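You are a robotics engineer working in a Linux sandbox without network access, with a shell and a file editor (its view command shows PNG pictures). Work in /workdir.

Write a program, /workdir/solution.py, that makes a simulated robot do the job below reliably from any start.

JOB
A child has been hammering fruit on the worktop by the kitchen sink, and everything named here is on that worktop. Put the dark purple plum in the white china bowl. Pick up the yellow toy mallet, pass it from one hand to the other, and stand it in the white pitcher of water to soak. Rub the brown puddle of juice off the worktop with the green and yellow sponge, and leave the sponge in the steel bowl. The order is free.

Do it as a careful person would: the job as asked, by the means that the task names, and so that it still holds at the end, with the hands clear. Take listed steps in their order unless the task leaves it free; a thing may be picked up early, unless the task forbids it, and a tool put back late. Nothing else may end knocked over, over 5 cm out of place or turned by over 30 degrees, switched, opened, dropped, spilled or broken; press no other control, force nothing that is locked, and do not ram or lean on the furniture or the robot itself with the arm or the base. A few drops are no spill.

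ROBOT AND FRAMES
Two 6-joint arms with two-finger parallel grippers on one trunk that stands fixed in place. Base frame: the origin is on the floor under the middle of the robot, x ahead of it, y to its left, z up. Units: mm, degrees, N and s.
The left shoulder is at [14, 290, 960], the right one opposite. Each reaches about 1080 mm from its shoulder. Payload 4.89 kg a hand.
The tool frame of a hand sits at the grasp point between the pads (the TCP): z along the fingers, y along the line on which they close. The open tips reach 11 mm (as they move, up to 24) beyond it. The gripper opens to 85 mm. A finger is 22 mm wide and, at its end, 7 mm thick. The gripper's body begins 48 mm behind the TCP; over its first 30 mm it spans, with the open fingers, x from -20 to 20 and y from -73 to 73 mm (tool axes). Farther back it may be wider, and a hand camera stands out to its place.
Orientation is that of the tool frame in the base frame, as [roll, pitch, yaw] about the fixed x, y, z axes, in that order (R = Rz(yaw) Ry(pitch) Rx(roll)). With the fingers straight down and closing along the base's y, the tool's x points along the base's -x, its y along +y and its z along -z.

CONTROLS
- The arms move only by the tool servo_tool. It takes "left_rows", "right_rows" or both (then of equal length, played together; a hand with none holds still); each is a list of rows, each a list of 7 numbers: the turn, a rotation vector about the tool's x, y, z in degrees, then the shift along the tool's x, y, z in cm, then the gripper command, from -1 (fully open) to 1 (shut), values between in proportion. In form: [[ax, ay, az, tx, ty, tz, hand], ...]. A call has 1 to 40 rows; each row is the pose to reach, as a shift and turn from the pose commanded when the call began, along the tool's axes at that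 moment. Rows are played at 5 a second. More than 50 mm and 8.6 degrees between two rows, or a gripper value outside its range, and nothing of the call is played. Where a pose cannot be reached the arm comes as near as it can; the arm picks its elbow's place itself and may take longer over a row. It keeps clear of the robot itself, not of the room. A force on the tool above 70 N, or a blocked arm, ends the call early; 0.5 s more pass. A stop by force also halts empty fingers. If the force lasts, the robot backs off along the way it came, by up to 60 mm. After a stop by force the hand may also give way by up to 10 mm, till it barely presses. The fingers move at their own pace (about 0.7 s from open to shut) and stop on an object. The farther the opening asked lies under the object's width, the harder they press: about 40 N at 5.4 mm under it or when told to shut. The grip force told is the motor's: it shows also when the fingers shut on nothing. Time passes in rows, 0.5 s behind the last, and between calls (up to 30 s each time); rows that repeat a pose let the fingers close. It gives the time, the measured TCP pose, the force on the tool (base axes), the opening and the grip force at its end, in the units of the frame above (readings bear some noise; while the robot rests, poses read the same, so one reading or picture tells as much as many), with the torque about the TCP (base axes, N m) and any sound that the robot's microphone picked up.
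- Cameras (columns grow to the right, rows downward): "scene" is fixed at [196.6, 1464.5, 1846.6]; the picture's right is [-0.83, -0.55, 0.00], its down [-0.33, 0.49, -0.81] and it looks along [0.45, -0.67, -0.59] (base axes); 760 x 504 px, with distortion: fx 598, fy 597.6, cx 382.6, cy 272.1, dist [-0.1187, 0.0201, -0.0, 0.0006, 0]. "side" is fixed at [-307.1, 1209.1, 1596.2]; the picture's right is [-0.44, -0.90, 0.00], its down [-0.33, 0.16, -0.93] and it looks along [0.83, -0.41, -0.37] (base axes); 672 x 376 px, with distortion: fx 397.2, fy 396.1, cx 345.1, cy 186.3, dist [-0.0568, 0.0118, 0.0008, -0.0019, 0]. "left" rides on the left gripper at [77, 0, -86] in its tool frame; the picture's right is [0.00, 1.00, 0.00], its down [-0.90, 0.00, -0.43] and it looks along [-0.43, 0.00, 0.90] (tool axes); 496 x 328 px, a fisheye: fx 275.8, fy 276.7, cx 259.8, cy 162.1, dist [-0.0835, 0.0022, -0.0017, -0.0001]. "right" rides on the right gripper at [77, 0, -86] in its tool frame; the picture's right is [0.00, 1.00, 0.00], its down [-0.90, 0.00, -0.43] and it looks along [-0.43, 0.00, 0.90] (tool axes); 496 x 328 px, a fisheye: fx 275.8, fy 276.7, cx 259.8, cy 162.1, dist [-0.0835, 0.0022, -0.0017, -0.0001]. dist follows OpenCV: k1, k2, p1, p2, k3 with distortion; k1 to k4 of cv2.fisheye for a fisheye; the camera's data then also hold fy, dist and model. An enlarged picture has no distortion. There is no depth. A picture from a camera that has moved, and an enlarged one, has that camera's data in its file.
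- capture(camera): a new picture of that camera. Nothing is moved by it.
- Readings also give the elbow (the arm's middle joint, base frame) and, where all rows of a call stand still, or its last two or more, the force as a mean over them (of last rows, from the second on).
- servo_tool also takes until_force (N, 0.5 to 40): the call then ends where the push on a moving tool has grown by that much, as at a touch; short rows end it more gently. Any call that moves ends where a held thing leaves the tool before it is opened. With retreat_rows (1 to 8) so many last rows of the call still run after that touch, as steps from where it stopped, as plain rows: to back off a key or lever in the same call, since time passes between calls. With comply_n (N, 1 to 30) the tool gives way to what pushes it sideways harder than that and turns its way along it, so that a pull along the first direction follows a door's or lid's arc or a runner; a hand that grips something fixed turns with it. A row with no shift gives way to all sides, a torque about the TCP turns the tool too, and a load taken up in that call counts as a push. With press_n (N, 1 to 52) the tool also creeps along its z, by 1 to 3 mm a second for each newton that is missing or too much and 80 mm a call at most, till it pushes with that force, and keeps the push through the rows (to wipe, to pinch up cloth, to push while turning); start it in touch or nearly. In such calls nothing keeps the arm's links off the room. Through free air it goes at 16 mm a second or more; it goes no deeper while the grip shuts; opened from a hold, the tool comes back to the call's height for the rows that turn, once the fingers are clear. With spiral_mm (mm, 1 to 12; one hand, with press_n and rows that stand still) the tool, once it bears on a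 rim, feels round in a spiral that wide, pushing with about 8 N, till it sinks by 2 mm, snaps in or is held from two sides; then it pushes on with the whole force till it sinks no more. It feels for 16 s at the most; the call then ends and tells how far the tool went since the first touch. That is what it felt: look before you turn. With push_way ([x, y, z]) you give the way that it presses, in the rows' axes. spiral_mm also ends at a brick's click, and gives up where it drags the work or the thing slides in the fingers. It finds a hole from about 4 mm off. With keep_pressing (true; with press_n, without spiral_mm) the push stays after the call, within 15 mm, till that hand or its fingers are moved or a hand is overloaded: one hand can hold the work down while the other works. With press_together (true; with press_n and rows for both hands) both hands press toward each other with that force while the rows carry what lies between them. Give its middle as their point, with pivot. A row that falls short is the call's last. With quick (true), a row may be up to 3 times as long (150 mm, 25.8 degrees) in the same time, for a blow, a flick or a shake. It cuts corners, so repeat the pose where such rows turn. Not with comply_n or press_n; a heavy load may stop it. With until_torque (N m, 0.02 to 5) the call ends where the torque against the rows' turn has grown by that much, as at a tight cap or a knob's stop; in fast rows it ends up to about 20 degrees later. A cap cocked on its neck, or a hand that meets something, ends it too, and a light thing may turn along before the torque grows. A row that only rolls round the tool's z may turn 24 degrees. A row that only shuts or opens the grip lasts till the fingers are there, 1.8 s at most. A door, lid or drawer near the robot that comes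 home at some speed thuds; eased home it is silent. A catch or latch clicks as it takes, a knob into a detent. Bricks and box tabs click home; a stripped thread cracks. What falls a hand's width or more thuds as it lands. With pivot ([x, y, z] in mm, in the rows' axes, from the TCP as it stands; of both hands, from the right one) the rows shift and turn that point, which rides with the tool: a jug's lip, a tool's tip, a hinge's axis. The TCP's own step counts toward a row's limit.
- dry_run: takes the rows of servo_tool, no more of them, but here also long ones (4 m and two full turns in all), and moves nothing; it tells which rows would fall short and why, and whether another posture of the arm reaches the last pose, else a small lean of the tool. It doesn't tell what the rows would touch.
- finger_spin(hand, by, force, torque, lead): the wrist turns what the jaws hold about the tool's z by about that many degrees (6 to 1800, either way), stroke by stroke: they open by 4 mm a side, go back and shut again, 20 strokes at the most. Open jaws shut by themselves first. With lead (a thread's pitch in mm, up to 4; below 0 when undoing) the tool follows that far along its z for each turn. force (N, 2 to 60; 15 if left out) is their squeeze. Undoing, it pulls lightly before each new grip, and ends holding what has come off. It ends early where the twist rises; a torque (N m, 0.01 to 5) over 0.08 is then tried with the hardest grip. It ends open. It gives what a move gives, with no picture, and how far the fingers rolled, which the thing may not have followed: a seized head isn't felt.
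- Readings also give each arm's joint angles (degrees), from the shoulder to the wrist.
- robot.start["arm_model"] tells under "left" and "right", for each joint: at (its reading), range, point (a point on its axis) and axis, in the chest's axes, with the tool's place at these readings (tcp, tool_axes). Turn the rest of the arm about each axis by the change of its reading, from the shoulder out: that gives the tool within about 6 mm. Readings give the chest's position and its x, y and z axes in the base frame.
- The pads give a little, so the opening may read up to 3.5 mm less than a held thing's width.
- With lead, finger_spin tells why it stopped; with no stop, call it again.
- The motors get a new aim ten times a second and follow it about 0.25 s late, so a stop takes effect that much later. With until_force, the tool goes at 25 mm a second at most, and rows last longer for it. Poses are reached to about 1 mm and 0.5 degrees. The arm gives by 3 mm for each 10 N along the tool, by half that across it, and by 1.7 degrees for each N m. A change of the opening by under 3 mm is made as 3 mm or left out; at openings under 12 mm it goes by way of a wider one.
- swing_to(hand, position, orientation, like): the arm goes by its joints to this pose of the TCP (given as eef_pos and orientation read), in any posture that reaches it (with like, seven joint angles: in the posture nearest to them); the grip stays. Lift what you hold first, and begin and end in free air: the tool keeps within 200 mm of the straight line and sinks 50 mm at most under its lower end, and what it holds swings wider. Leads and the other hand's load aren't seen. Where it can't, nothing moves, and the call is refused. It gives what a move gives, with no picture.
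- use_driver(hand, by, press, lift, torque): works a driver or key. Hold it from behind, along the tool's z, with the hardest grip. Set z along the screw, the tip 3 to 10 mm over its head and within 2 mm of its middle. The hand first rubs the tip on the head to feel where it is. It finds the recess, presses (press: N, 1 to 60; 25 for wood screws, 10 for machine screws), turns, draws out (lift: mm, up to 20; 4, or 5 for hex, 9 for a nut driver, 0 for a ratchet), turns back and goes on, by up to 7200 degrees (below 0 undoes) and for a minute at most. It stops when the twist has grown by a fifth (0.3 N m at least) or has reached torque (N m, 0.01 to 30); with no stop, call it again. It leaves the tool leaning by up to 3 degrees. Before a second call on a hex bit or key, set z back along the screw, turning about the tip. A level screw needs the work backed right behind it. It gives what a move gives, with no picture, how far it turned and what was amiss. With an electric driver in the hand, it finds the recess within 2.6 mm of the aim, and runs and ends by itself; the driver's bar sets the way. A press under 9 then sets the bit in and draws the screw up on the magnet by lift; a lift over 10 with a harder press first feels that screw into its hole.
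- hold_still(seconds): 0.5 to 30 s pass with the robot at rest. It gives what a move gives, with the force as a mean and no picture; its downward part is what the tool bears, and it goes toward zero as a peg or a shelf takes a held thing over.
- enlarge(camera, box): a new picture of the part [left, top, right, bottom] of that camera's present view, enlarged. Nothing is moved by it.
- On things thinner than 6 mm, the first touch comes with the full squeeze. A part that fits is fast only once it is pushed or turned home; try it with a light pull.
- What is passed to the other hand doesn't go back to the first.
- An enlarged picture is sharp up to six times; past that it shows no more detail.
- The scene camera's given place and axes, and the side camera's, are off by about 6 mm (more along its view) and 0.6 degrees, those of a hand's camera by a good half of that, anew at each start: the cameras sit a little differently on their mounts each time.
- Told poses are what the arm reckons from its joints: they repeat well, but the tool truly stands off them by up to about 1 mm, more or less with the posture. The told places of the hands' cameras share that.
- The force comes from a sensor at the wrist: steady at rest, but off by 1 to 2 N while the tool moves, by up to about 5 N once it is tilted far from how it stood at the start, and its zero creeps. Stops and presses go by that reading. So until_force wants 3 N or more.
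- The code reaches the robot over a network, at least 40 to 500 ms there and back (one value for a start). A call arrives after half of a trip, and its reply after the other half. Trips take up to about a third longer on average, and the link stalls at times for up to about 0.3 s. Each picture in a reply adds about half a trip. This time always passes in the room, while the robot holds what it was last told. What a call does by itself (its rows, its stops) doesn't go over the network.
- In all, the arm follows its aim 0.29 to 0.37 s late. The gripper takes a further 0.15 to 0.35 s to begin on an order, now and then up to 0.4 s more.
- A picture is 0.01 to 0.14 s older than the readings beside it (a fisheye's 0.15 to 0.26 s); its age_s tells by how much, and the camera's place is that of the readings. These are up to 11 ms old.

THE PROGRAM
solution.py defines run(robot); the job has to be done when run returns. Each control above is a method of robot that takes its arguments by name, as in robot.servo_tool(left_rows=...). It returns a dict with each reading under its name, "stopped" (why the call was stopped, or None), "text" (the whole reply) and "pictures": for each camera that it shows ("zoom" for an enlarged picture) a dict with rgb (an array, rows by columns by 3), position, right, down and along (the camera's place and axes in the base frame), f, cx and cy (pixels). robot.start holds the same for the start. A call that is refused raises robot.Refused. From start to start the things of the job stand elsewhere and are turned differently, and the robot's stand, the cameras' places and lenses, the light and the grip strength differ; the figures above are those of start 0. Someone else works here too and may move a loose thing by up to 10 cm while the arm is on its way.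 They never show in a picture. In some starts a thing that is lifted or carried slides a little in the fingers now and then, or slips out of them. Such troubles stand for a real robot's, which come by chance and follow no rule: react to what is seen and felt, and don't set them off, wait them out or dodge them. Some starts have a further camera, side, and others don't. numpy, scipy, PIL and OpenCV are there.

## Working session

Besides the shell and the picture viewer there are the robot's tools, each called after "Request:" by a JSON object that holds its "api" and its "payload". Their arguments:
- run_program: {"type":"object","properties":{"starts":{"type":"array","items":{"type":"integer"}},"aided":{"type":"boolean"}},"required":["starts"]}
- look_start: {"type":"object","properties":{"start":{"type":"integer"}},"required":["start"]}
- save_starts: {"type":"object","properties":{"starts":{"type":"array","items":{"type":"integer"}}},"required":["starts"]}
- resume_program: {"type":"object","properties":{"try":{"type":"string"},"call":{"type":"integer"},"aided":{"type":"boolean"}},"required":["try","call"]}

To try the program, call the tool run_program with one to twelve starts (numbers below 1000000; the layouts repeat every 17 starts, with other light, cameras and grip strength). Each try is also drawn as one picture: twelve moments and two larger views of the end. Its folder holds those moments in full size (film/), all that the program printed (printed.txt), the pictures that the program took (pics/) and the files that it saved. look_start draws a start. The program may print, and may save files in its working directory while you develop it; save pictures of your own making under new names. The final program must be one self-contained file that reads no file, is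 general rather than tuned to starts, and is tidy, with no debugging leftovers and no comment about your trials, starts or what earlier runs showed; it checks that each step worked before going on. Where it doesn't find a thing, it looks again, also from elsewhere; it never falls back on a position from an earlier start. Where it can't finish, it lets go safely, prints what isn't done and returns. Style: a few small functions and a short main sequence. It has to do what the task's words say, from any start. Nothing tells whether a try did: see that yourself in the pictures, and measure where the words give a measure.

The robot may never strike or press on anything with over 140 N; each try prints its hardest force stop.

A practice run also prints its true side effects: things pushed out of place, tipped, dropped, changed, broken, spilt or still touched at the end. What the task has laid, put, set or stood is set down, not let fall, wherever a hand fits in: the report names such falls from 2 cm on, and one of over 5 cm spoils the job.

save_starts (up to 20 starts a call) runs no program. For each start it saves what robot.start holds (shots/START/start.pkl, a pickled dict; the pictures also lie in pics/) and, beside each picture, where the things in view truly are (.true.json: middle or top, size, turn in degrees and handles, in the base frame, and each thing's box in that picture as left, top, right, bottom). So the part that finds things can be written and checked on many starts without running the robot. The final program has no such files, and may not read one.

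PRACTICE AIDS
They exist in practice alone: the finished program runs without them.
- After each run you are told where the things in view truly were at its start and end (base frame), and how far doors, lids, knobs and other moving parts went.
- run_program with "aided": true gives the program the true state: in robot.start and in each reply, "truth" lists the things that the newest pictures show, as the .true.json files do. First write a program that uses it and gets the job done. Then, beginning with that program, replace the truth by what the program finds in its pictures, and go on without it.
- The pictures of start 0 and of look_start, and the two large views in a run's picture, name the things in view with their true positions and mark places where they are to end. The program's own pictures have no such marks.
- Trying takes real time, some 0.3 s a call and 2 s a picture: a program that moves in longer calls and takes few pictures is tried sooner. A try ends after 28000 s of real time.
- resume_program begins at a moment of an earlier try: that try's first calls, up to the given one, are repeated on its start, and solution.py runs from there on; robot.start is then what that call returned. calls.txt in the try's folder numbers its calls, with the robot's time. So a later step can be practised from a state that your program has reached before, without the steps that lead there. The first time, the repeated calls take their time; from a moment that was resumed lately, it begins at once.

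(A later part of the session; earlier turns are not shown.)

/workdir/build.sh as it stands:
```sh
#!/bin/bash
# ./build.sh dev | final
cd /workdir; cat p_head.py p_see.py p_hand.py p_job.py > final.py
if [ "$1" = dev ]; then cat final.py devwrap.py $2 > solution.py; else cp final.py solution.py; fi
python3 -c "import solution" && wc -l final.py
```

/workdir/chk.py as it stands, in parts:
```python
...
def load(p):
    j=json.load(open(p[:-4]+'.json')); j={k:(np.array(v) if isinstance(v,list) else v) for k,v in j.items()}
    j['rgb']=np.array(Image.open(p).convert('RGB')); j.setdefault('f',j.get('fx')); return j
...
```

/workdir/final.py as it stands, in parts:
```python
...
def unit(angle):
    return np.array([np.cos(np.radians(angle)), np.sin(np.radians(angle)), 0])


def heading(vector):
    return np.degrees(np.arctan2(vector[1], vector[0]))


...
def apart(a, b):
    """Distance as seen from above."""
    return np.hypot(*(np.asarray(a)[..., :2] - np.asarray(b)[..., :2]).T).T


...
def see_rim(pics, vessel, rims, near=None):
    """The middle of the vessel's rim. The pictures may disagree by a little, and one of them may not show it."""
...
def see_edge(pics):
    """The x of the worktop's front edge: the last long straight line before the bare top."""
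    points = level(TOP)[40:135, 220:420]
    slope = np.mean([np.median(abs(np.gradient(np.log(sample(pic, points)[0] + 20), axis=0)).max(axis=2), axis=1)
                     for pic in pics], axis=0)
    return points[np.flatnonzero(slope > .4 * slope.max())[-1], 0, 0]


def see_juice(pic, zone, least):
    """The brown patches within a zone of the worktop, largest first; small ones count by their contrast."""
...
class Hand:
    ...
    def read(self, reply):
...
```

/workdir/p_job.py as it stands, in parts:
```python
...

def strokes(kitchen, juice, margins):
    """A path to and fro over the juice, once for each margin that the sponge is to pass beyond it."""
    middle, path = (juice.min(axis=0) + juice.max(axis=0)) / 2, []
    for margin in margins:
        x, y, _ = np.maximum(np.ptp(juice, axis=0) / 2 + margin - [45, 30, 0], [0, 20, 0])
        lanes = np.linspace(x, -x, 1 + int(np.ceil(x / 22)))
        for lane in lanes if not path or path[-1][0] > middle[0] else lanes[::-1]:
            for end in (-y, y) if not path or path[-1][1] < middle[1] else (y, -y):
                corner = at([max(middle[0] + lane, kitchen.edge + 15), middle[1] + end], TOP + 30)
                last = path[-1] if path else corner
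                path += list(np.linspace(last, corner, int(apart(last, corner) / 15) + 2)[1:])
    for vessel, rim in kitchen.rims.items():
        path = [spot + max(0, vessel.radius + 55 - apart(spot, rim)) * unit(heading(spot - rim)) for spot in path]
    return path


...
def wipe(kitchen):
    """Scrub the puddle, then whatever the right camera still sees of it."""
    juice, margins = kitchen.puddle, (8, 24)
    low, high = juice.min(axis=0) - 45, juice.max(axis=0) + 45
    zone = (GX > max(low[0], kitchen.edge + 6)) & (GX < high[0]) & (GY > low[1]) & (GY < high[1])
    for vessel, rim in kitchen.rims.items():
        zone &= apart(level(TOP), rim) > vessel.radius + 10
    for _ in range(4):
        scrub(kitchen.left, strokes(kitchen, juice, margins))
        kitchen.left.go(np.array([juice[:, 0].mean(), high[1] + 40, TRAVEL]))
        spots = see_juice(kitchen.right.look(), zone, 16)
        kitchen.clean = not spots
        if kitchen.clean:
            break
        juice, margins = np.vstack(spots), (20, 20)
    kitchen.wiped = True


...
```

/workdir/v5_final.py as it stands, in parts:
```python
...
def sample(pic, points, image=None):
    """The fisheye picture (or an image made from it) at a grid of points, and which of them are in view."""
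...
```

View /workdir/v/a.png

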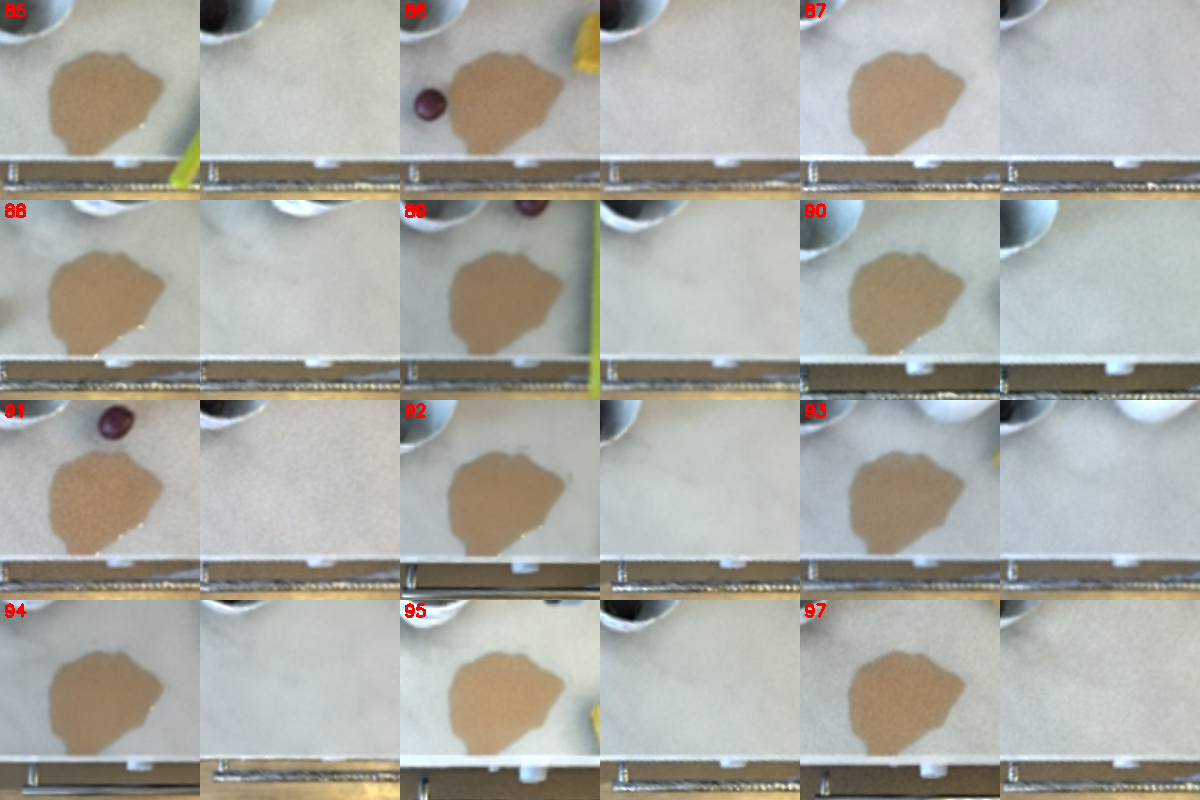

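```bash
cd /workdir && cat > chk2.py <<'E'
import sys,glob,numpy as np
sys.argv=['x','031']
src=open('chk.py').read().split('tiles=[]')[0]; exec(src)
for s,bowl in ((86,(668,176)),(92,(654,251))):
    d=f'runs/031_start{s}'; b=load(sorted(glob.glob(d+'/pics/*_left.png'))[-1])
    ed=S.see_edge([b]); z=(S.GX>ed+6)&(S.GX<720)&(abs(S.GY-80)<200)
    for p in S.see_juice(b,z,16):
        m=p.mean(0); e=b['position']; on=e+(m-e)*(906-e[2])/(820-e[2])
        print(s,len(p)*4,m.round(),'seen through the rim plane this far from the bowl middle:',round(S.apart(on,np.array([*bowl,0]))))
E
python3 chk2.py; cut -d' ' -f4- runs/031_*/calls.txt | sort | uniq -c
```

```text
86 920 [698. 214. 820.] seen through the rim plane this far from the bowl middle: 51
86 436 [596. 264. 820.] seen through the rim plane this far from the bowl middle: 136
86 208 [674.  82. 820.] seen through the rim plane this far from the bowl middle: 72
86 68 [664. 262. 820.] seen through the rim plane this far from the bowl middle: 100
92 272 [666. 173. 820.] seen through the rim plane this far from the bowl middle: 68
92 36 [646. 191. 820.] seen through the rim plane this far from the bowl middle: 64
92 28 [636. 209. 820.] seen through the rim plane this far from the bowl middle: 61
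    430 capture
   1047 servo_tool
```

Request:
{"api": "run_program", "payload": {"starts": [96,98,99,100,101,2114,3115,4114,40011,60012,300013,900014]}}

```text
start 96: the program ran to its end; ended at 348 s after 133 calls; force stops 0; side effects: none; picture: runs/032_start96/film.png
truly, at the start (base frame, mm): plum middle [503.0, 303.0, 840.0], turned 74.0 degrees; sugar bowl middle [680.0, 150.0, 863.0], turned -102.0 degrees; toy mallet middle [549.0, -181.0, 832.0], turned -27.0 degrees; white pitcher middle [889.0, -33.0, 905.0], turned -54.0 degrees; appliance stand middle [820.0, 1135.0, 1087.0], turned -90.0 degrees; sponge middle [866.0, -197.0, 836.0]; steel bowl middle [928.0, 201.0, 856.0], turned 89.0 degrees
truly, at the end (base frame, mm): plum middle [692.0, 147.0, 843.0], turned 64.0 degrees; sugar bowl middle [680.0, 150.0, 863.0], turned -102.0 degrees; toy mallet middle [848.0, -7.0, 1021.0], turned 107.0 degrees; white pitcher middle [889.0, -33.0, 905.0], turned -54.0 degrees; appliance stand middle [820.0, 1135.0, 1087.0], turned -90.0 degrees; sponge middle [929.0, 195.0, 859.0]; steel bowl middle [928.0, 201.0, 856.0], turned 89.0 degrees
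truly, parts that move: dishwasher program dial turns from 0 (shut) to 240 (open) degrees: 0 at the start, 0 to 0 on the way, 0 at the end; dishwasher power button slides from 0 (shut) to 2 (open) mm: -0 at the start, -0 to -0 on the way, -0 at the end; sink cupboard right door turns from 0 (shut) to 100 (open) degrees: 0 at the start, 0 to 0 on the way, 0 at the end; hob left ring key slides from 0 (shut) to 2 (open) mm: -0 at the start, -0 to -0 on the way, -0 at the end; hob left minus key slides from 0 (shut) to 2 (open) mm: -0 at the start, -0 to -0 on the way, -0 at the end; hob left plus key slides from 0 (shut) to 2 (open) mm: -0 at the start, -0 to -0 on the way, -0 at the end; dishwasher door turns from 0 (shut) to 88 (open) degrees: -0 at the start, -0 to -0 on the way, -0 at the end; tap lever turns from 0 (shut) to 40 (open) degrees: 0 at the start, 0 to 0 on the way, 0 at the end

start 98: the program ran to its end; ended at 256 s after 117 calls; force stops 0; side effects: none; picture: runs/032_start98/film.png
truly, at the start (base frame, mm): plum middle [533.0, 318.0, 840.0], turned 110.0 degrees; sugar bowl middle [680.0, 100.0, 863.0], turned -102.0 degrees; toy mallet middle [594.0, -205.0, 832.0], turned -74.0 degrees; white pitcher middle [887.0, -83.0, 905.0], turned -90.0 degrees; appliance stand middle [820.0, 1085.0, 1087.0], turned -90.0 degrees; sponge middle [912.0, -262.0, 836.0]; steel bowl middle [890.0, 130.0, 856.0], turned -90.0 degrees
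truly, at the end (base frame, mm): plum middle [683.0, 104.0, 844.0], turned 87.0 degrees; sugar bowl middle [681.0, 100.0, 863.0], turned -100.0 degrees; toy mallet middle [827.0, -69.0, 1019.0], turned 143.0 degrees; white pitcher middle [887.0, -83.0, 905.0], turned -90.0 degrees; appliance stand middle [820.0, 1085.0, 1087.0], turned -90.0 degrees; sponge middle [893.0, 133.0, 858.0]; steel bowl middle [890.0, 130.0, 856.0], turned -90.0 degrees
truly, parts that move: sink cupboard right door turns from 0 (shut) to 100 (open) degrees: 0 at the start, 0 to 0 on the way, 0 at the end; dishwasher program dial turns from 0 (shut) to 240 (open) degrees: 0 at the start, 0 to 0 on the way, 0 at the end; hob left ring key slides from 0 (shut) to 2 (open) mm: -0 at the start, -0 to -0 on the way, -0 at the end; hob left minus key slides from 0 (shut) to 2 (open) mm: -0 at the start, -0 to -0 on the way, -0 at the end; hob left plus key slides from 0 (shut) to 2 (open) mm: -0 at the start, -0 to -0 on the way, -0 at the end; dishwasher door turns from 0 (shut) to 88 (open) degrees: -0 at the start, -0 to -0 on the way, -0 at the end; tap lever turns from 0 (shut) to 40 (open) degrees: 0 at the start, 0 to 0 on the way, 0 at the end; tap spout turns from 0 (shut) to 60 (open) degrees: 0 at the start, 0 to 0 on the way, 0 at the end

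start 99: the program ran to its end; ended at 256 s after 117 calls; force stops 0; side effects: none; picture: runs/032_start99/film.png
truly, at the start (base frame, mm): plum middle [573.0, 173.0, 840.0], turned 106.0 degrees; sugar bowl middle [725.0, 146.0, 863.0], turned -63.0 degrees; toy mallet middle [601.0, -365.0, 832.0], turned -25.0 degrees; white pitcher middle [838.0, -89.0, 905.0], turned 31.0 degrees; appliance stand middle [870.0, 1085.0, 1087.0], turned -90.0 degrees; sponge middle [761.0, -248.0, 836.0]; steel bowl middle [907.0, 150.0, 856.0], turned 1.0 degrees
truly, at the end (base frame, mm): plum middle [725.0, 150.0, 844.0], turned 85.0 degrees; sugar bowl middle [726.0, 146.0, 863.0], turned -61.0 degrees; toy mallet middle [807.0, -29.0, 1020.0], turned 77.0 degrees; white pitcher middle [838.0, -89.0, 905.0], turned 31.0 degrees; appliance stand middle [870.0, 1085.0, 1087.0], turned -90.0 degrees; sponge middle [910.0, 153.0, 859.0]; steel bowl middle [907.0, 150.0, 856.0], turned 1.0 degrees
truly, parts that move: dishwasher program dial turns from 0 (shut) to 240 (open) degrees: 0 at the start, 0 to 0 on the way, 0 at the end; hob left ring key slides from 0 (shut) to 2 (open) mm: -0 at the start, -0 to -0 on the way, -0 at the end; hob left minus key slides from 0 (shut) to 2 (open) mm: -0 at the start, -0 to -0 on the way, -0 at the end; hob left plus key slides from 0 (shut) to 2 (open) mm: -0 at the start, -0 to -0 on the way, -0 at the end; dishwasher door turns from 0 (shut) to 88 (open) degrees: -0 at the start, -0 to -0 on the way, -0 at the end; tap spout turns from 0 (shut) to 60 (open) degrees: 0 at the start, 0 to 0 on the way, 0 at the end; tap lever turns from 0 (shut) to 40 (open) degrees: 0 at the start, 0 to 0 on the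 way, 0 at the end; dishwasher power button slides from 0 (shut) to 2 (open) mm: -0 at the start, -0 to -0 on the way, -0 at the end

start 100: the program ran to its end; ended at 246 s after 116 calls; force stops 0; side effects: none; picture: runs/032_start100/film.png
truly, at the start (base frame, mm): plum middle [469.0, 326.0, 840.0], turned -155.0 degrees; sugar bowl middle [630.0, 200.0, 863.0], turned -102.0 degrees; toy mallet middle [499.0, -230.0, 832.0], turned -27.0 degrees; white pitcher middle [856.0, 16.0, 905.0], turned -107.0 degrees; appliance stand middle [770.0, 1185.0, 1087.0], turned -90.0 degrees; sponge middle [877.0, -165.0, 836.0]; steel bowl middle [875.0, 218.0, 856.0], turned -12.0 degrees
truly, at the end (base frame, mm): plum middle [623.0, 199.0, 844.0], turned -170.0 degrees; sugar bowl middle [630.0, 200.0, 863.0], turned -102.0 degrees; toy mallet middle [794.0, 36.0, 1020.0], turned 80.0 degrees; white pitcher middle [856.0, 16.0, 905.0], turned -107.0 degrees; appliance stand middle [770.0, 1185.0, 1087.0], turned -90.0 degrees; sponge middle [872.0, 216.0, 858.0]; steel bowl middle [875.0, 218.0, 856.0], turned -12.0 degrees
truly, parts that move: dishwasher program dial turns from 0 (shut) to 240 (open) degrees: 0 at the start, 0 to 0 on the way, 0 at the end; sink cupboard right door turns from 0 (shut) to 100 (open) degrees: 0 at the start, 0 to 0 on the way, 0 at the end; hob left ring key slides from 0 (shut) to 2 (open) mm: -0 at the start, -0 to -0 on the way, -0 at the end; hob left minus key slides from 0 (shut) to 2 (open) mm: -0 at the start, -0 to -0 on the way, -0 at the end; dishwasher start button slides from 0 (shut) to 2 (open) mm: -0 at the start, -0 to -0 on the way, -0 at the end; hob left plus key slides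 from 0 (shut) to 2 (open) mm: -0 at the start, -0 to -0 on the way, -0 at the end; dishwasher door turns from 0 (shut) to 88 (open) degrees: -0 at the start, -0 to -0 on the way, -0 at the end; tap lever turns from 0 (shut) to 40 (open) degrees: 0 at the start, 0 to 0 on the way, 0 at the end

start 101: the program ran to its end; ended at 285 s after 133 calls; force stops 0; side effects: none; picture: runs/032_start101/film.png
truly, at the start (base frame, mm): plum middle [590.0, 253.0, 840.0], turned 5.0 degrees; sugar bowl middle [730.0, 100.0, 863.0], turned -102.0 degrees; toy mallet middle [602.0, -242.0, 832.0], turned 15.0 degrees; white pitcher middle [880.0, -87.0, 905.0], turned 26.0 degrees; appliance stand middle [870.0, 1085.0, 1087.0], turned -90.0 degrees; sponge middle [907.0, -227.0, 836.0]; steel bowl middle [986.0, 109.0, 856.0], turned 83.0 degrees
truly, at the end (base frame, mm): plum middle [728.0, 98.0, 844.0], turned -25.0 degrees; sugar bowl middle [730.0, 100.0, 863.0], turned -102.0 degrees; toy mallet middle [849.0, -33.0, 1020.0], turned 75.0 degrees; white pitcher middle [880.0, -87.0, 905.0], turned 26.0 degrees; appliance stand middle [870.0, 1085.0, 1087.0], turned -90.0 degrees; sponge middle [993.0, 107.0, 858.0]; steel bowl middle [986.0, 109.0, 856.0], turned 83.0 degrees
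truly, parts that move: dishwasher program dial turns from 0 (shut) to 240 (open) degrees: 0 at the start, 0 to 0 on the way, 0 at the end; sink cupboard right door turns from 0 (shut) to 100 (open) degrees: 0 at the start, 0 to 0 on the way, 0 at the end; hob left ring key slides from 0 (shut) to 2 (open) mm: -0 at the start, -0 to -0 on the way, -0 at the end; hob left minus key slides from 0 (shut) to 2 (open) mm: -0 at the start, -0 to -0 on the way, -0 at the end; hob left plus key slides from 0 (shut) to 2 (open) mm: -0 at the start, -0 to -0 on the way, -0 at the end; dishwasher door turns from 0 (shut) to 88 (open) degrees: -0 at the start, -0 to -0 on the way, -0 at the end; tap lever turns from 0 (shut) to 40 (open) degrees: 0 at the start, 0 to 0 on the way, 0 at the end; tap spout turns from 0 (shut) to 60 (open) degrees: 0 at the start, 0 to 0 on the way, 0 at the end

start 2114: the program ran to its end; ended at 238 s after 115 calls; force stops 0; side effects: none; picture: runs/032_start2114/film.png
truly, at the start (base frame, mm): plum middle [647.0, -10.0, 840.0], turned 112.0 degrees; sugar bowl middle [682.0, 123.0, 863.0], turned -95.0 degrees; toy mallet middle [585.0, -219.0, 832.0], turned 78.0 degrees; white pitcher middle [931.0, -75.0, 905.0], turned 88.0 degrees; appliance stand middle [820.0, 1085.0, 1087.0], turned -90.0 degrees; sponge middle [914.0, -213.0, 836.0]; steel bowl middle [890.0, 130.0, 856.0], turned -90.0 degrees
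truly, at the end (base frame, mm): plum middle [682.0, 126.0, 844.0], turned 22.0 degrees; sugar bowl middle [682.0, 123.0, 863.0], turned -95.0 degrees; toy mallet middle [880.0, -8.0, 1021.0], turned 95.0 degrees; white pitcher middle [931.0, -75.0, 905.0], turned 88.0 degrees; appliance stand middle [820.0, 1085.0, 1087.0], turned -90.0 degrees; sponge middle [894.0, 128.0, 858.0]; steel bowl middle [890.0, 130.0, 856.0], turned -90.0 degrees
truly, parts that move: dishwasher program dial turns from 0 (shut) to 240 (open) degrees: 0 at the start, 0 to 0 on the way, 0 at the end; hob left ring key slides from 0 (shut) to 2 (open) mm: -0 at the start, -0 to -0 on the way, -0 at the end; hob left minus key slides from 0 (shut) to 2 (open) mm: -0 at the start, -0 to -0 on the way, -0 at the end; dishwasher door turns from 0 (shut) to 88 (open) degrees: -0 at the start, -0 to -0 on the way, -0 at the end; tap lever turns from 0 (shut) to 40 (open) degrees: 0 at the start, 0 to 0 on the way, 0 at the end; tap spout turns from 0 (shut) to 60 (open) degrees: 0 at the start, 0 to 0 on the way, 0 at the end; dishwasher power button slides from 0 (shut) to 2 (open) mm: -0 at the start, -0 to -0 on the way, -0 at the end

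start 3115: the program ran to its end; ended at 311 s after 134 calls; force stops 0; side effects: none; picture: runs/032_start3115/film.png
truly, at the start (base frame, mm): plum middle [678.0, 18.0, 840.0], turned 4.0 degrees; sugar bowl middle [680.0, 150.0, 863.0], turned -102.0 degrees; toy mallet middle [594.0, -89.0, 832.0], turned -88.0 degrees; white pitcher middle [857.0, -27.0, 905.0], turned 62.0 degrees; appliance stand middle [820.0, 1135.0, 1087.0], turned -90.0 degrees; sponge middle [906.0, -190.0, 836.0]; steel bowl middle [849.0, 195.0, 856.0], turned -177.0 degrees
truly, at the end (base frame, mm): plum middle [677.0, 147.0, 844.0], turned -75.0 degrees; sugar bowl middle [680.0, 150.0, 863.0], turned -102.0 degrees; toy mallet middle [805.0, 27.0, 1020.0], turned 158.0 degrees; white pitcher middle [857.0, -27.0, 905.0], turned 62.0 degrees; appliance stand middle [820.0, 1135.0, 1087.0], turned -90.0 degrees; sponge middle [850.0, 193.0, 859.0]; steel bowl middle [849.0, 195.0, 856.0], turned -177.0 degrees
truly, parts that move: dishwasher program dial turns from 0 (shut) to 240 (open) degrees: 0 at the start, 0 to 0 on the way, 0 at the end; hob left ring key slides from 0 (shut) to 2 (open) mm: -0 at the start, -0 to -0 on the way, -0 at the end; hob left minus key slides from 0 (shut) to 2 (open) mm: -0 at the start, -0 to -0 on the way, -0 at the end; hob left plus key slides from 0 (shut) to 2 (open) mm: -0 at the start, -0 to -0 on the way, -0 at the end; dishwasher door turns from 0 (shut) to 88 (open) degrees: -0 at the start, -0 to -0 on the way, -0 at the end; tap spout turns from 0 (shut) to 60 (open) degrees: 0 at the start, 0 to 0 on the way, 0 at the end; tap lever turns from 0 (shut) to 40 (open) degrees: 0 at the start, 0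 to 0 on the way, 0 at the end; dishwasher power button slides from 0 (shut) to 2 (open) mm: -0 at the start, -0 to -0 on the way, -0 at the end

start 4114: the program ran to its end; ended at 297 s after 132 calls; force stops 0; side effects: none; picture: runs/032_start4114/film.png
truly, at the start (base frame, mm): plum middle [555.0, 375.0, 840.0], turned -40.0 degrees; sugar bowl middle [665.0, 170.0, 863.0], turned 96.0 degrees; toy mallet middle [585.0, -138.0, 832.0], turned -117.0 degrees; white pitcher middle [855.0, -20.0, 905.0], turned 107.0 degrees; appliance stand middle [820.0, 1135.0, 1087.0], turned -90.0 degrees; sponge middle [808.0, -215.0, 836.0]; steel bowl middle [941.0, 200.0, 856.0], turned 89.0 degrees
truly, at the end (base frame, mm): plum middle [663.0, 171.0, 844.0], turned -70.0 degrees; sugar bowl middle [665.0, 170.0, 863.0], turned 96.0 degrees; toy mallet middle [794.0, 42.0, 1020.0], turned 79.0 degrees; white pitcher middle [855.0, -21.0, 905.0], turned 107.0 degrees; appliance stand middle [820.0, 1135.0, 1087.0], turned -90.0 degrees; sponge middle [943.0, 200.0, 858.0]; steel bowl middle [941.0, 200.0, 856.0], turned 89.0 degrees
truly, parts that move: tap spout turns from 0 (shut) to 60 (open) degrees: 0 at the start, 0 to 0 on the way, 0 at the end; sink cupboard right door turns from 0 (shut) to 100 (open) degrees: 0 at the start, 0 to 0 on the way, 0 at the end; dishwasher program dial turns from 0 (shut) to 240 (open) degrees: 0 at the start, 0 to 0 on the way, 0 at the end; hob left ring key slides from 0 (shut) to 2 (open) mm: -0 at the start, -0 to -0 on the way, -0 at the end; hob left minus key slides from 0 (shut) to 2 (open) mm: -0 at the start, -0 to -0 on the way, -0 at the end; hob left plus key slides from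 0 (shut) to 2 (open) mm: -0 at the start, -0 to -0 on the way, -0 at the end; dishwasher door turns from 0 (shut) to 88 (open) degrees: -0 at the start, -0 to -0 on the way, -0 at the end; tap lever turns from 0 (shut) to 40 (open) degrees: 0 at the start, 0 to 0 on the way, 0 at the end

start 40011: the program ran to its end; ended at 298 s after 131 calls; force stops 0; side effects: none; picture: runs/032_start40011/film.png
truly, at the start (base frame, mm): plum middle [556.0, 370.0, 840.0], turned -65.0 degrees; sugar bowl middle [680.0, 200.0, 863.0], turned -102.0 degrees; toy mallet middle [562.0, -183.0, 832.0], turned 18.0 degrees; white pitcher middle [861.0, 45.0, 905.0], turned -5.0 degrees; appliance stand middle [820.0, 1185.0, 1087.0], turned -90.0 degrees; sponge middle [800.0, -98.0, 836.0]; steel bowl middle [890.0, 230.0, 856.0], turned -90.0 degrees
truly, at the end (base frame, mm): plum middle [668.0, 206.0, 844.0], turned -87.0 degrees; sugar bowl middle [679.0, 200.0, 863.0], turned -100.0 degrees; toy mallet middle [822.0, 77.0, 1021.0], turned 139.0 degrees; white pitcher middle [861.0, 45.0, 905.0], turned -5.0 degrees; appliance stand middle [820.0, 1185.0, 1087.0], turned -90.0 degrees; sponge middle [895.0, 227.0, 858.0]; steel bowl middle [891.0, 229.0, 856.0], turned -89.0 degrees
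truly, parts that move: dishwasher program dial turns from 0 (shut) to 240 (open) degrees: 0 at the start, 0 to 0 on the way, 0 at the end; sink cupboard right door turns from 0 (shut) to 100 (open) degrees: 0 at the start, 0 to 0 on the way, 0 at the end; hob left ring key slides from 0 (shut) to 2 (open) mm: -0 at the start, -0 to -0 on the way, -0 at the end; hob left minus key slides from 0 (shut) to 2 (open) mm: -0 at the start, -0 to -0 on the way, -0 at the end; hob left plus key slides from 0 (shut) to 2 (open) mm: -0 at the start, -0 to -0 on the way, -0 at the end; dishwasher door turns from 0 (shut) to 88 (open) degrees: -0 at the start, -0 to -0 on the way, -0 at the end; tap lever turns from 0 (shut) to 40 (open) degrees: 0 at the start, 0 to 0 on the way, 0 at the end; tap spout turns from 0 (shut) to 60 (open) degrees: 0 at the start, 0 to 0 on the way, 0 at the end

start 60012: the program ran to its end; ended at 249 s after 115 calls; force stops 0; side effects: none; picture: runs/032_start60012/film.png
truly, at the start (base frame, mm): plum middle [537.0, 299.0, 840.0], turned -157.0 degrees; sugar bowl middle [681.0, 192.0, 863.0], turned 0.0 degrees; toy mallet middle [644.0, -266.0, 832.0], turned 5.0 degrees; white pitcher middle [828.0, -22.0, 905.0], turned 1.0 degrees; appliance stand middle [820.0, 1135.0, 1087.0], turned -90.0 degrees; sponge middle [943.0, -193.0, 836.0]; steel bowl middle [890.0, 180.0, 856.0], turned -90.0 degrees
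truly, at the end (base frame, mm): plum middle [677.0, 193.0, 844.0], turned -174.0 degrees; sugar bowl middle [681.0, 192.0, 863.0], turned 0.0 degrees; toy mallet middle [797.0, 22.0, 1020.0], turned 76.0 degrees; white pitcher middle [828.0, -22.0, 905.0], turned 0.0 degrees; appliance stand middle [820.0, 1135.0, 1087.0], turned -90.0 degrees; sponge middle [891.0, 179.0, 858.0]; steel bowl middle [890.0, 180.0, 856.0], turned -90.0 degrees
truly, parts that move: dishwasher program dial turns from 0 (shut) to 240 (open) degrees: 0 at the start, 0 to 0 on the way, 0 at the end; sink cupboard right door turns from 0 (shut) to 100 (open) degrees: 0 at the start, 0 to 0 on the way, 0 at the end; hob left ring key slides from 0 (shut) to 2 (open) mm: -0 at the start, -0 to -0 on the way, -0 at the end; hob left minus key slides from 0 (shut) to 2 (open) mm: -0 at the start, -0 to -0 on the way, -0 at the end; hob left plus key slides from 0 (shut) to 2 (open) mm: -0 at the start, -0 to -0 on the way, -0 at the end; dishwasher door turns from 0 (shut) to 88 (open) degrees: -0 at the start, -0 to -0 on the way, -0 at the end; tap lever turns from 0 (shut) to 40 (open) degrees: 0 at the start, 0 to 0 on the way, 0 at the end; tap spout turns from 0 (shut) to 60 (open) degrees: 0 at the start, 0 to 0 on the way, 0 at the end

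start 300013: the program ran to its end; ended at 259 s after 117 calls; force stops 0; side effects: none; picture: runs/032_start300013/film.png
truly, at the start (base frame, mm): plum middle [573.0, 173.0, 840.0], turned 106.0 degrees; sugar bowl middle [725.0, 146.0, 863.0], turned -63.0 degrees; toy mallet middle [601.0, -365.0, 832.0], turned -25.0 degrees; white pitcher middle [838.0, -89.0, 905.0], turned 31.0 degrees; appliance stand middle [870.0, 1085.0, 1087.0], turned -90.0 degrees; sponge middle [761.0, -248.0, 836.0]; steel bowl middle [907.0, 150.0, 856.0], turned 1.0 degrees
truly, at the end (base frame, mm): plum middle [728.0, 133.0, 844.0], turned 79.0 degrees; sugar bowl middle [725.0, 146.0, 863.0], turned -63.0 degrees; toy mallet middle [807.0, -30.0, 1020.0], turned 75.0 degrees; white pitcher middle [838.0, -89.0, 905.0], turned 31.0 degrees; appliance stand middle [870.0, 1085.0, 1087.0], turned -90.0 degrees; sponge middle [909.0, 150.0, 859.0]; steel bowl middle [907.0, 150.0, 856.0], turned 1.0 degrees
truly, parts that move: dishwasher program dial turns from 0 (shut) to 240 (open) degrees: 0 at the start, 0 to 0 on the way, 0 at the end; hob left ring key slides from 0 (shut) to 2 (open) mm: -0 at the start, -0 to -0 on the way, -0 at the end; hob left minus key slides from 0 (shut) to 2 (open) mm: -0 at the start, -0 to -0 on the way, -0 at the end; hob left plus key slides from 0 (shut) to 2 (open) mm: -0 at the start, -0 to -0 on the way, -0 at the end; dishwasher door turns from 0 (shut) to 88 (open) degrees: -0 at the start, -0 to -0 on the way, -0 at the end; tap spout turns from 0 (shut) to 60 (open) degrees: 0 at the start, 0 to 0 on the way, 0 at the end; tap lever turns from 0 (shut) to 40 (open) degrees: 0 at the start, 0 to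 0 on the way, 0 at the end; dishwasher power button slides from 0 (shut) to 2 (open) mm: -0 at the start, -0 to -0 on the way, -0 at the end

start 900014: the program ran to its end; ended at 330 s after 132 calls; force stops 0; side effects: none; picture: runs/032_start900014/film.png
truly, at the start (base frame, mm): plum middle [555.0, 375.0, 840.0], turned -40.0 degrees; sugar bowl middle [665.0, 170.0, 863.0], turned 96.0 degrees; toy mallet middle [585.0, -138.0, 832.0], turned -117.0 degrees; white pitcher middle [855.0, -20.0, 905.0], turned 107.0 degrees; appliance stand middle [820.0, 1135.0, 1087.0], turned -90.0 degrees; sponge middle [808.0, -215.0, 836.0]; steel bowl middle [941.0, 200.0, 856.0], turned 89.0 degrees
truly, at the end (base frame, mm): plum middle [653.0, 168.0, 844.0], turned -72.0 degrees; sugar bowl middle [665.0, 170.0, 863.0], turned 96.0 degrees; toy mallet middle [795.0, 43.0, 1020.0], turned 80.0 degrees; white pitcher middle [855.0, -21.0, 905.0], turned 107.0 degrees; appliance stand middle [820.0, 1135.0, 1087.0], turned -90.0 degrees; sponge middle [944.0, 198.0, 858.0]; steel bowl middle [941.0, 200.0, 856.0], turned 89.0 degrees
truly, parts that move: tap spout turns from 0 (shut) to 60 (open) degrees: 0 at the start, 0 to 0 on the way, 0 at the end; sink cupboard right door turns from 0 (shut) to 100 (open) degrees: 0 at the start, 0 to 0 on the way, 0 at the end; dishwasher program dial turns from 0 (shut) to 240 (open) degrees: 0 at the start, 0 to 0 on the way, 0 at the end; hob left ring key slides from 0 (shut) to 2 (open) mm: -0 at the start, -0 to -0 on the way, -0 at the end; hob left minus key slides from 0 (shut) to 2 (open) mm: -0 at the start, -0 to -0 on the way, -0 at the end; hob left plus key slides from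 0 (shut) to 2 (open) mm: -0 at the start, -0 to -0 on the way, -0 at the end; dishwasher door turns from 0 (shut) to 88 (open) degrees: -0 at the start, -0 to -0 on the way, -0 at the end; tap lever turns from 0 (shut) to 40 (open) degrees: 0 at the start, 0 to 0 on the way, 0 at the end
```

```bash
cd /workdir; cmp solution.py v5_final.py && cmp solution.py runs/032_start96/solution.py && echo same; python3 chk.py 032
cat > chk3.py <<'E'
exec(open('chk.py').read().split('tiles=[]')[0])
rows=[]
for s,pts_ in ((86,[(698,214),(596,264),(674,82),(664,262)]),(92,[(666,173),(646,191),(636,209)])):
    ps=sorted(glob.glob(f'runs/031_start{s}/pics/*_left.png')); ims=[]
    x,y=np.meshgrid(np.arange(780,440,-1.),np.arange(380,-100,-1.),indexing='ij')
    for p in (ps[0],ps[-1]):
        im=np.uint8(S.sample(load(p),np.dstack([x,y,0*x+820]))[0].clip(0,255)).copy()
        for a,b in pts_: cv2.circle(im,(380-b,780-a),16,(255,0,0),1)
        ims.append(im)
    rows.append(np.hstack(ims))
Image.fromarray(np.vstack(rows)).save('v/b.png')
E
python3 chk3.py
```

```text
same
runs/032_start96 puddle 13352 left at end [] printed 
runs/032_start98 puddle 12656 left at end [] printed 
runs/032_start99 puddle 14084 left at end [] printed 
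runs/032_start100 puddle 12636 left at end [] printed 
runs/032_start101 puddle 14212 left at end [] printed 
runs/032_start2114 puddle 13564 left at end [] printed 
runs/032_start3115 puddle 14204 left at end [] printed 
runs/032_start4114 puddle 14152 left at end [16] printed 
runs/032_start40011 puddle 13552 left at end [24] printed 
runs/032_start60012 puddle 14060 left at end [] printed 
runs/032_start300013 puddle 14436 left at end [] printed 
runs/032_start900014 puddle 13380 left at end [] printed 
```

View /workdir/v/a.png

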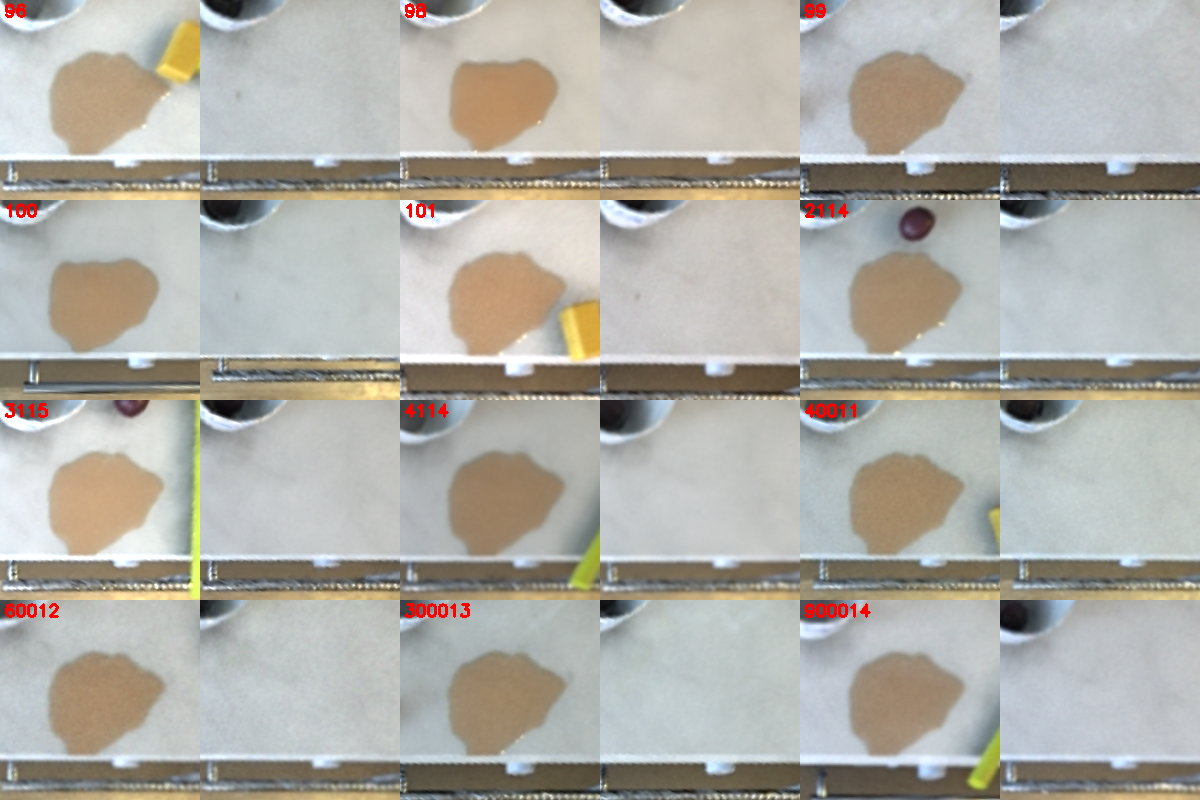

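View /workdir/v/b.png

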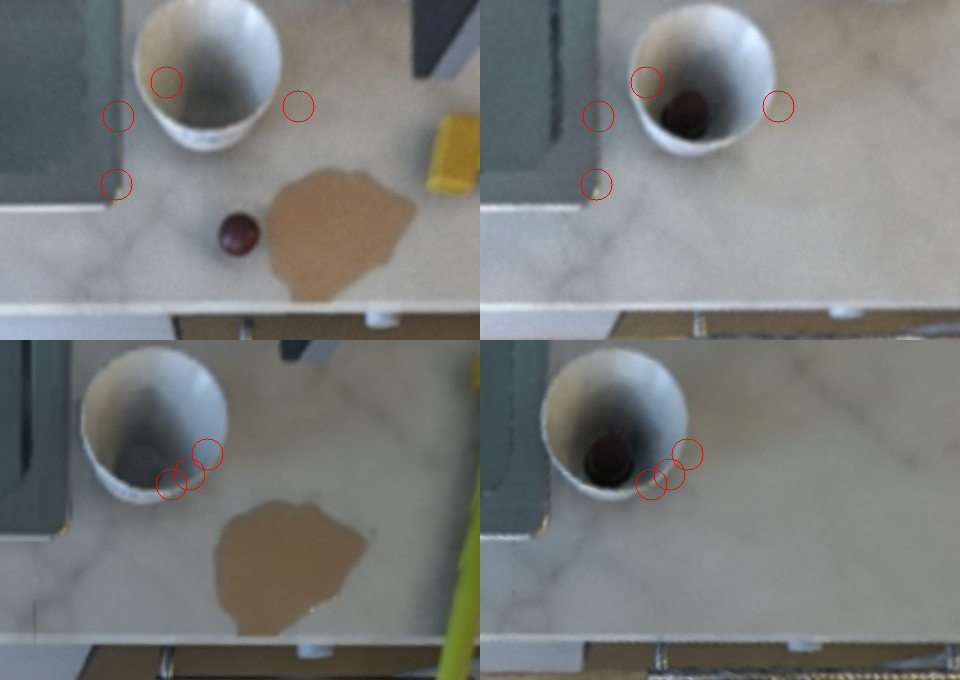

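```bash
cd /workdir && cat > chk4.py <<'E'
exec(open('chk.py').read().split('tiles=[]')[0])
rows=[]
for s in (96,100,101):
    d=f'runs/032_start{s}'
    ps=sorted(glob.glob(d+'/pics/*.png')); L=[load(p) for p in ps]
    a=L[0] if 'left' in ps[0] else L[1]
    ed=S.see_edge([a]); pud=S.see_juice(a,(S.GX>ed)&(S.GX<ed+450)&(abs(S.GY)<350),5000)[0]; m=pud.mean(0)
    print(s,'edge',ed,'puddle',pud.min(0),pud.max(0))
    print([(os.path.basename(p)[:-4],*l['position'].round().astype(int).tolist()) for p,l in zip(ps,L)][8:] if s==96 else '')
    x,y=np.meshgrid(m[0]+np.arange(70,-70,-.7),m[1]+np.arange(130,-10,-.7),indexing='ij')
    pts=np.dstack([x,y,0*x+820]); ims=[]
    hi=[i for i,l in enumerate(L) if l['position'][2]>1350 and abs(l['position'][0]-400)<60]
    lone=[i for i in hi if 'right' in ps[i] and 'left' not in ps[i-1]] or [i for i in hi if 'right' in ps[i] and i-1 not in hi]
    for i in [hi[0],hi[1],*lone[:1],hi[-4],hi[-2],hi[-1]]:
        im=S.sample(L[i],pts)[0]; im=np.uint8(np.clip((im*200/np.percentile(im.mean(2),80)-200)*2+200,0,255)).copy()
        cv2.putText(im,f'{s} '+os.path.basename(ps[i])[:-4],(3,14),0,.45,(255,0,0),1); ims.append(im)
    while len(ims)<6: ims.append(0*ims[0])
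    rows.append(np.hstack(ims))
Image.fromarray(np.vstack(rows)).save('v/b.png')
E
python3 chk4.py
```

```text
96 edge 470.0 puddle [486. -44. 820.] [618. 106. 820.]
[('020_left', 608, 178, 1137), ('023_left', 609, 173, 1038), ('028_left', 610, 174, 1137), ('033_left', 400, 286, 1390), ('034_right', 399, -286, 1390), ('035_left', 400, 286, 1390), ('036_right', 399, -286, 1390), ('041_right', 618, -39, 1136), ('043_right', 625, -42, 982), ('060_left', 400, 286, 1390), ('061_right', 401, -283, 1390), ('062_left', 400, 286, 1390), ('063_right', 401, -283, 1390), ('067_right', 733, -168, 1096), ('070_right', 739, -166, 941), ('083_right', 417, 40, 1096), ('088_left', 476, 38, 1137), ('091_left', 482, 33, 983), ('107_right', 399, -285, 1389), ('110_left', 837, 218, 1121), ('112_left', 850, 213, 1019), ('118_left', 838, 216, 1119), ('119_left', 838, 216, 1119), ('123_left', 400, 284, 1390), ('124_right', 399, -285, 1389), ('127_right', 549, -149, 1136), ('130_right', 559, -151, 981), ('140_left', 339, 150, 1298), ('149_right', 643, -255, 1171), ('152_right', 749, -312, 1172), ('156_right', 749, -312, 1172), ('162_right', 749, -312, 1172), ('169_left', 400, 286, 1390), ('170_right', 399, -285, 1390)]
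100 edge 428.0 puddle [440.  18. 820.] [556. 160. 820.]

101 edge 522.0 puddle [536. -92. 820.] [668.  62. 820.]
```

View /workdir/v/b.png

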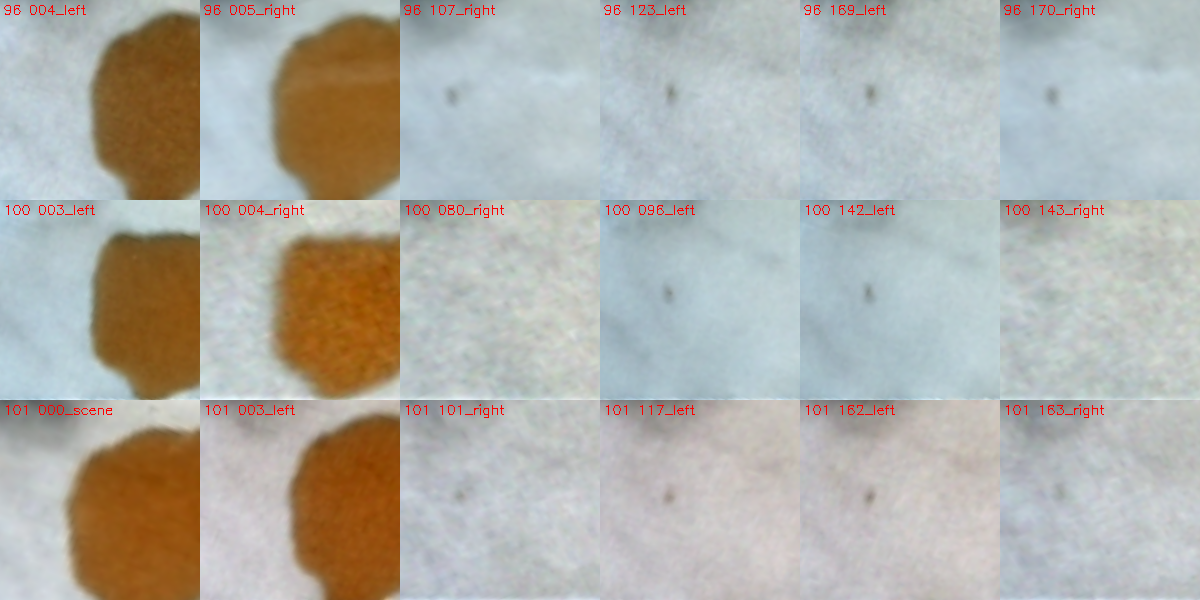

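```bash
cd /workdir && cat > chk5.py <<'E'
exec(open('chk.py').read().split('tiles=[]')[0])
for s,b in ((90,(691,143)),(92,(649,244))):
    d=f'runs/031_start{s}'; out=[]
    for p in sorted(glob.glob(d+'/pics/*_left.png'))[1:]:
        l=load(p)
        if l['position'][2]>1350:
            r=S.see_rim([l],S.CHINA,{},near=np.array([*b,906.]))
            pud=S.see_juice(l,(S.GX>S.see_edge([l]))&(S.GX<900)&(abs(S.GY)<350),5000)
            out.append(f"{os.path.basename(p)[:3]}:{r[:2].astype(int).tolist()}{'P' if pud else '-'}")
            if len(out)==1: print(s,'puddle',pud[0].min(0),pud[0].max(0))
    print(s,*out)
E
python3 chk5.py
```

```text
90 puddle [542. -88. 820.] [674.  64. 820.]
90 003:[694, 142]P 029:[694, 142]P 031:[694, 142]P 033:[696, 142]P 095:[696, 148]- 142:[696, 148]-
92 puddle [488.  12. 820.] [620. 166. 820.]
92 003:[650, 244]P 030:[652, 244]P 032:[652, 244]P 057:[652, 244]P 059:[652, 244]P 118:[654, 250]- 165:[654, 250]-
```

```bash
cd /workdir && python3 - <<'E'
s=open('p_job.py').read()
def rep(a,b):
    global s
    assert s.count(a)==1,a
    s=s.replace(a,b)
rep('''def strokes(kitchen, juice, margins):''','''def keep_off(spot, vessel, rim):
    """Push a spot of the sponge's path away from a vessel; the hand above the sponge is wider than it is long."""
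    nearest = rim + [0, np.clip(spot[1] - rim[1], -35, 35), 0]
    return spot + max(0, vessel.radius + 48 - apart(spot, nearest)) * unit(heading(spot - nearest))


def strokes(kitchen, juice, margins):''')
rep('''        path = [spot + max(0, vessel.radius + 55 - apart(spot, rim)) * unit(heading(spot - rim)) for spot in path]
''','''        path = [keep_off(spot, vessel, rim) for spot in path]
''')
rep("juice, margins = kitchen.puddle, (8, 24)","juice, margins = kitchen.puddle, (8, 34)")
open('p_job.py','w').write(s)
E
./build.sh final && cp final.py v6_final.py && awk 'length>120{print FNR": "length}' solution.py
cat > chk6.py <<'E'
exec(open('chk.py').read().split('tiles=[]')[0])
import v6_final as N
done=set()
for d in sorted(glob.glob('runs/03[12]_*')):
    s=int(d.split('start')[1])
    if s%17 in done: continue
    done.add(s%17)
    pics=[load(p) for p in sorted(glob.glob(d+'/pics/*_left.png'))[1:2]+sorted(glob.glob(d+'/pics/*_right.png'))[1:2]]
    class K: rims={}
    for v in S.VESSELS: K.rims[v]=S.see_rim(pics,v,K.rims)
    K.edge=S.see_edge(pics); j=S.see_juice(pics[0],(S.GX>K.edge)&(S.GX<K.edge+450)&(abs(S.GY)<350),5000)[0]
    out=[]
    for M,mg in ((S,(8,24)),(N,(8,34))):
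        p=np.array(M.strokes(K,j,mg))
        q=np.vstack([np.linspace(a,b,4) for a,b in zip(p,p[1:])])
        cover=lambda pts:((abs(pts[:,None,0]-q[:,0])<=42)&(abs(pts[:,None,1]-q[:,1])<=20)).any(1)
        ring=np.vstack([j[::3]+18*S.unit(a) for a in range(0,360,45)]); ring=ring[ring[:,0]>K.edge]
        clr=min(np.hypot(*np.maximum(abs(q[:,:2]-r[:2])-[20,66],0).T).min()-v.radius for v,r in K.rims.items())
        out.append(f'rows {len(p)} step {S.apart(p[1:],p[:-1]).max():.0f} missed {(~cover(j)).sum()*4} around {100*(~cover(ring)).mean():.1f}% clear {clr:.0f}')
    print(f'L{s%17:<2}',' | '.join(out))
E
python3 chk6.py
```

```text
728 final.py
L0  rows 80 step 14 missed 0 around 0.2% clear -5 | rows 85 step 25 missed 0 around 0.5% clear 11
L1  rows 80 step 14 missed 0 around 0.1% clear -5 | rows 85 step 22 missed 0 around 0.0% clear 11
L2  rows 80 step 14 missed 0 around 0.1% clear 4 | rows 85 step 16 missed 0 around 0.0% clear 12
L3  rows 80 step 16 missed 0 around 0.3% clear 22 | rows 85 step 17 missed 0 around 0.1% clear 18
L4  rows 77 step 15 missed 0 around 0.1% clear 4 | rows 82 step 20 missed 0 around 0.0% clear 12
L5  rows 80 step 14 missed 0 around 0.2% clear -13 | rows 85 step 16 missed 0 around 0.9% clear 11
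L6  rows 64 step 15 missed 0 around 0.1% clear 9 | rows 82 step 18 missed 0 around 0.0% clear 13
L7  rows 80 step 14 missed 0 around 0.1% clear -12 | rows 85 step 15 missed 0 around 0.1% clear 11
L8  rows 67 step 15 missed 0 around 0.2% clear 1 | rows 85 step 18 missed 0 around 0.0% clear 12
L9  rows 77 step 15 missed 0 around 0.1% clear 26 | rows 82 step 16 missed 0 around 0.0% clear 19
L10 rows 67 step 15 missed 0 around 0.2% clear 4 | rows 85 step 20 missed 0 around 0.0% clear 12
L12 rows 80 step 14 missed 0 around 0.1% clear 10 | rows 85 step 15 missed 0 around 0.0% clear 13
L15 rows 53 step 15 missed 0 around 0.2% clear 16 | rows 74 step 17 missed 0 around 0.0% clear 16
L16 rows 80 step 14 missed 0 around 0.1% clear 6 | rows 85 step 20 missed 0 around 0.0% clear 13
L14 rows 82 step 14 missed 0 around 0.1% clear 1 | rows 87 step 16 missed 0 around 0.0% clear 12
L11 rows 67 step 15 missed 0 around 0.1% clear 6 | rows 85 step 21 missed 0 around 0.0% clear 12
L13 rows 53 step 15 missed 0 around 0.2% clear 14 | rows 74 step 17 missed 0 around 0.0% clear 14
```

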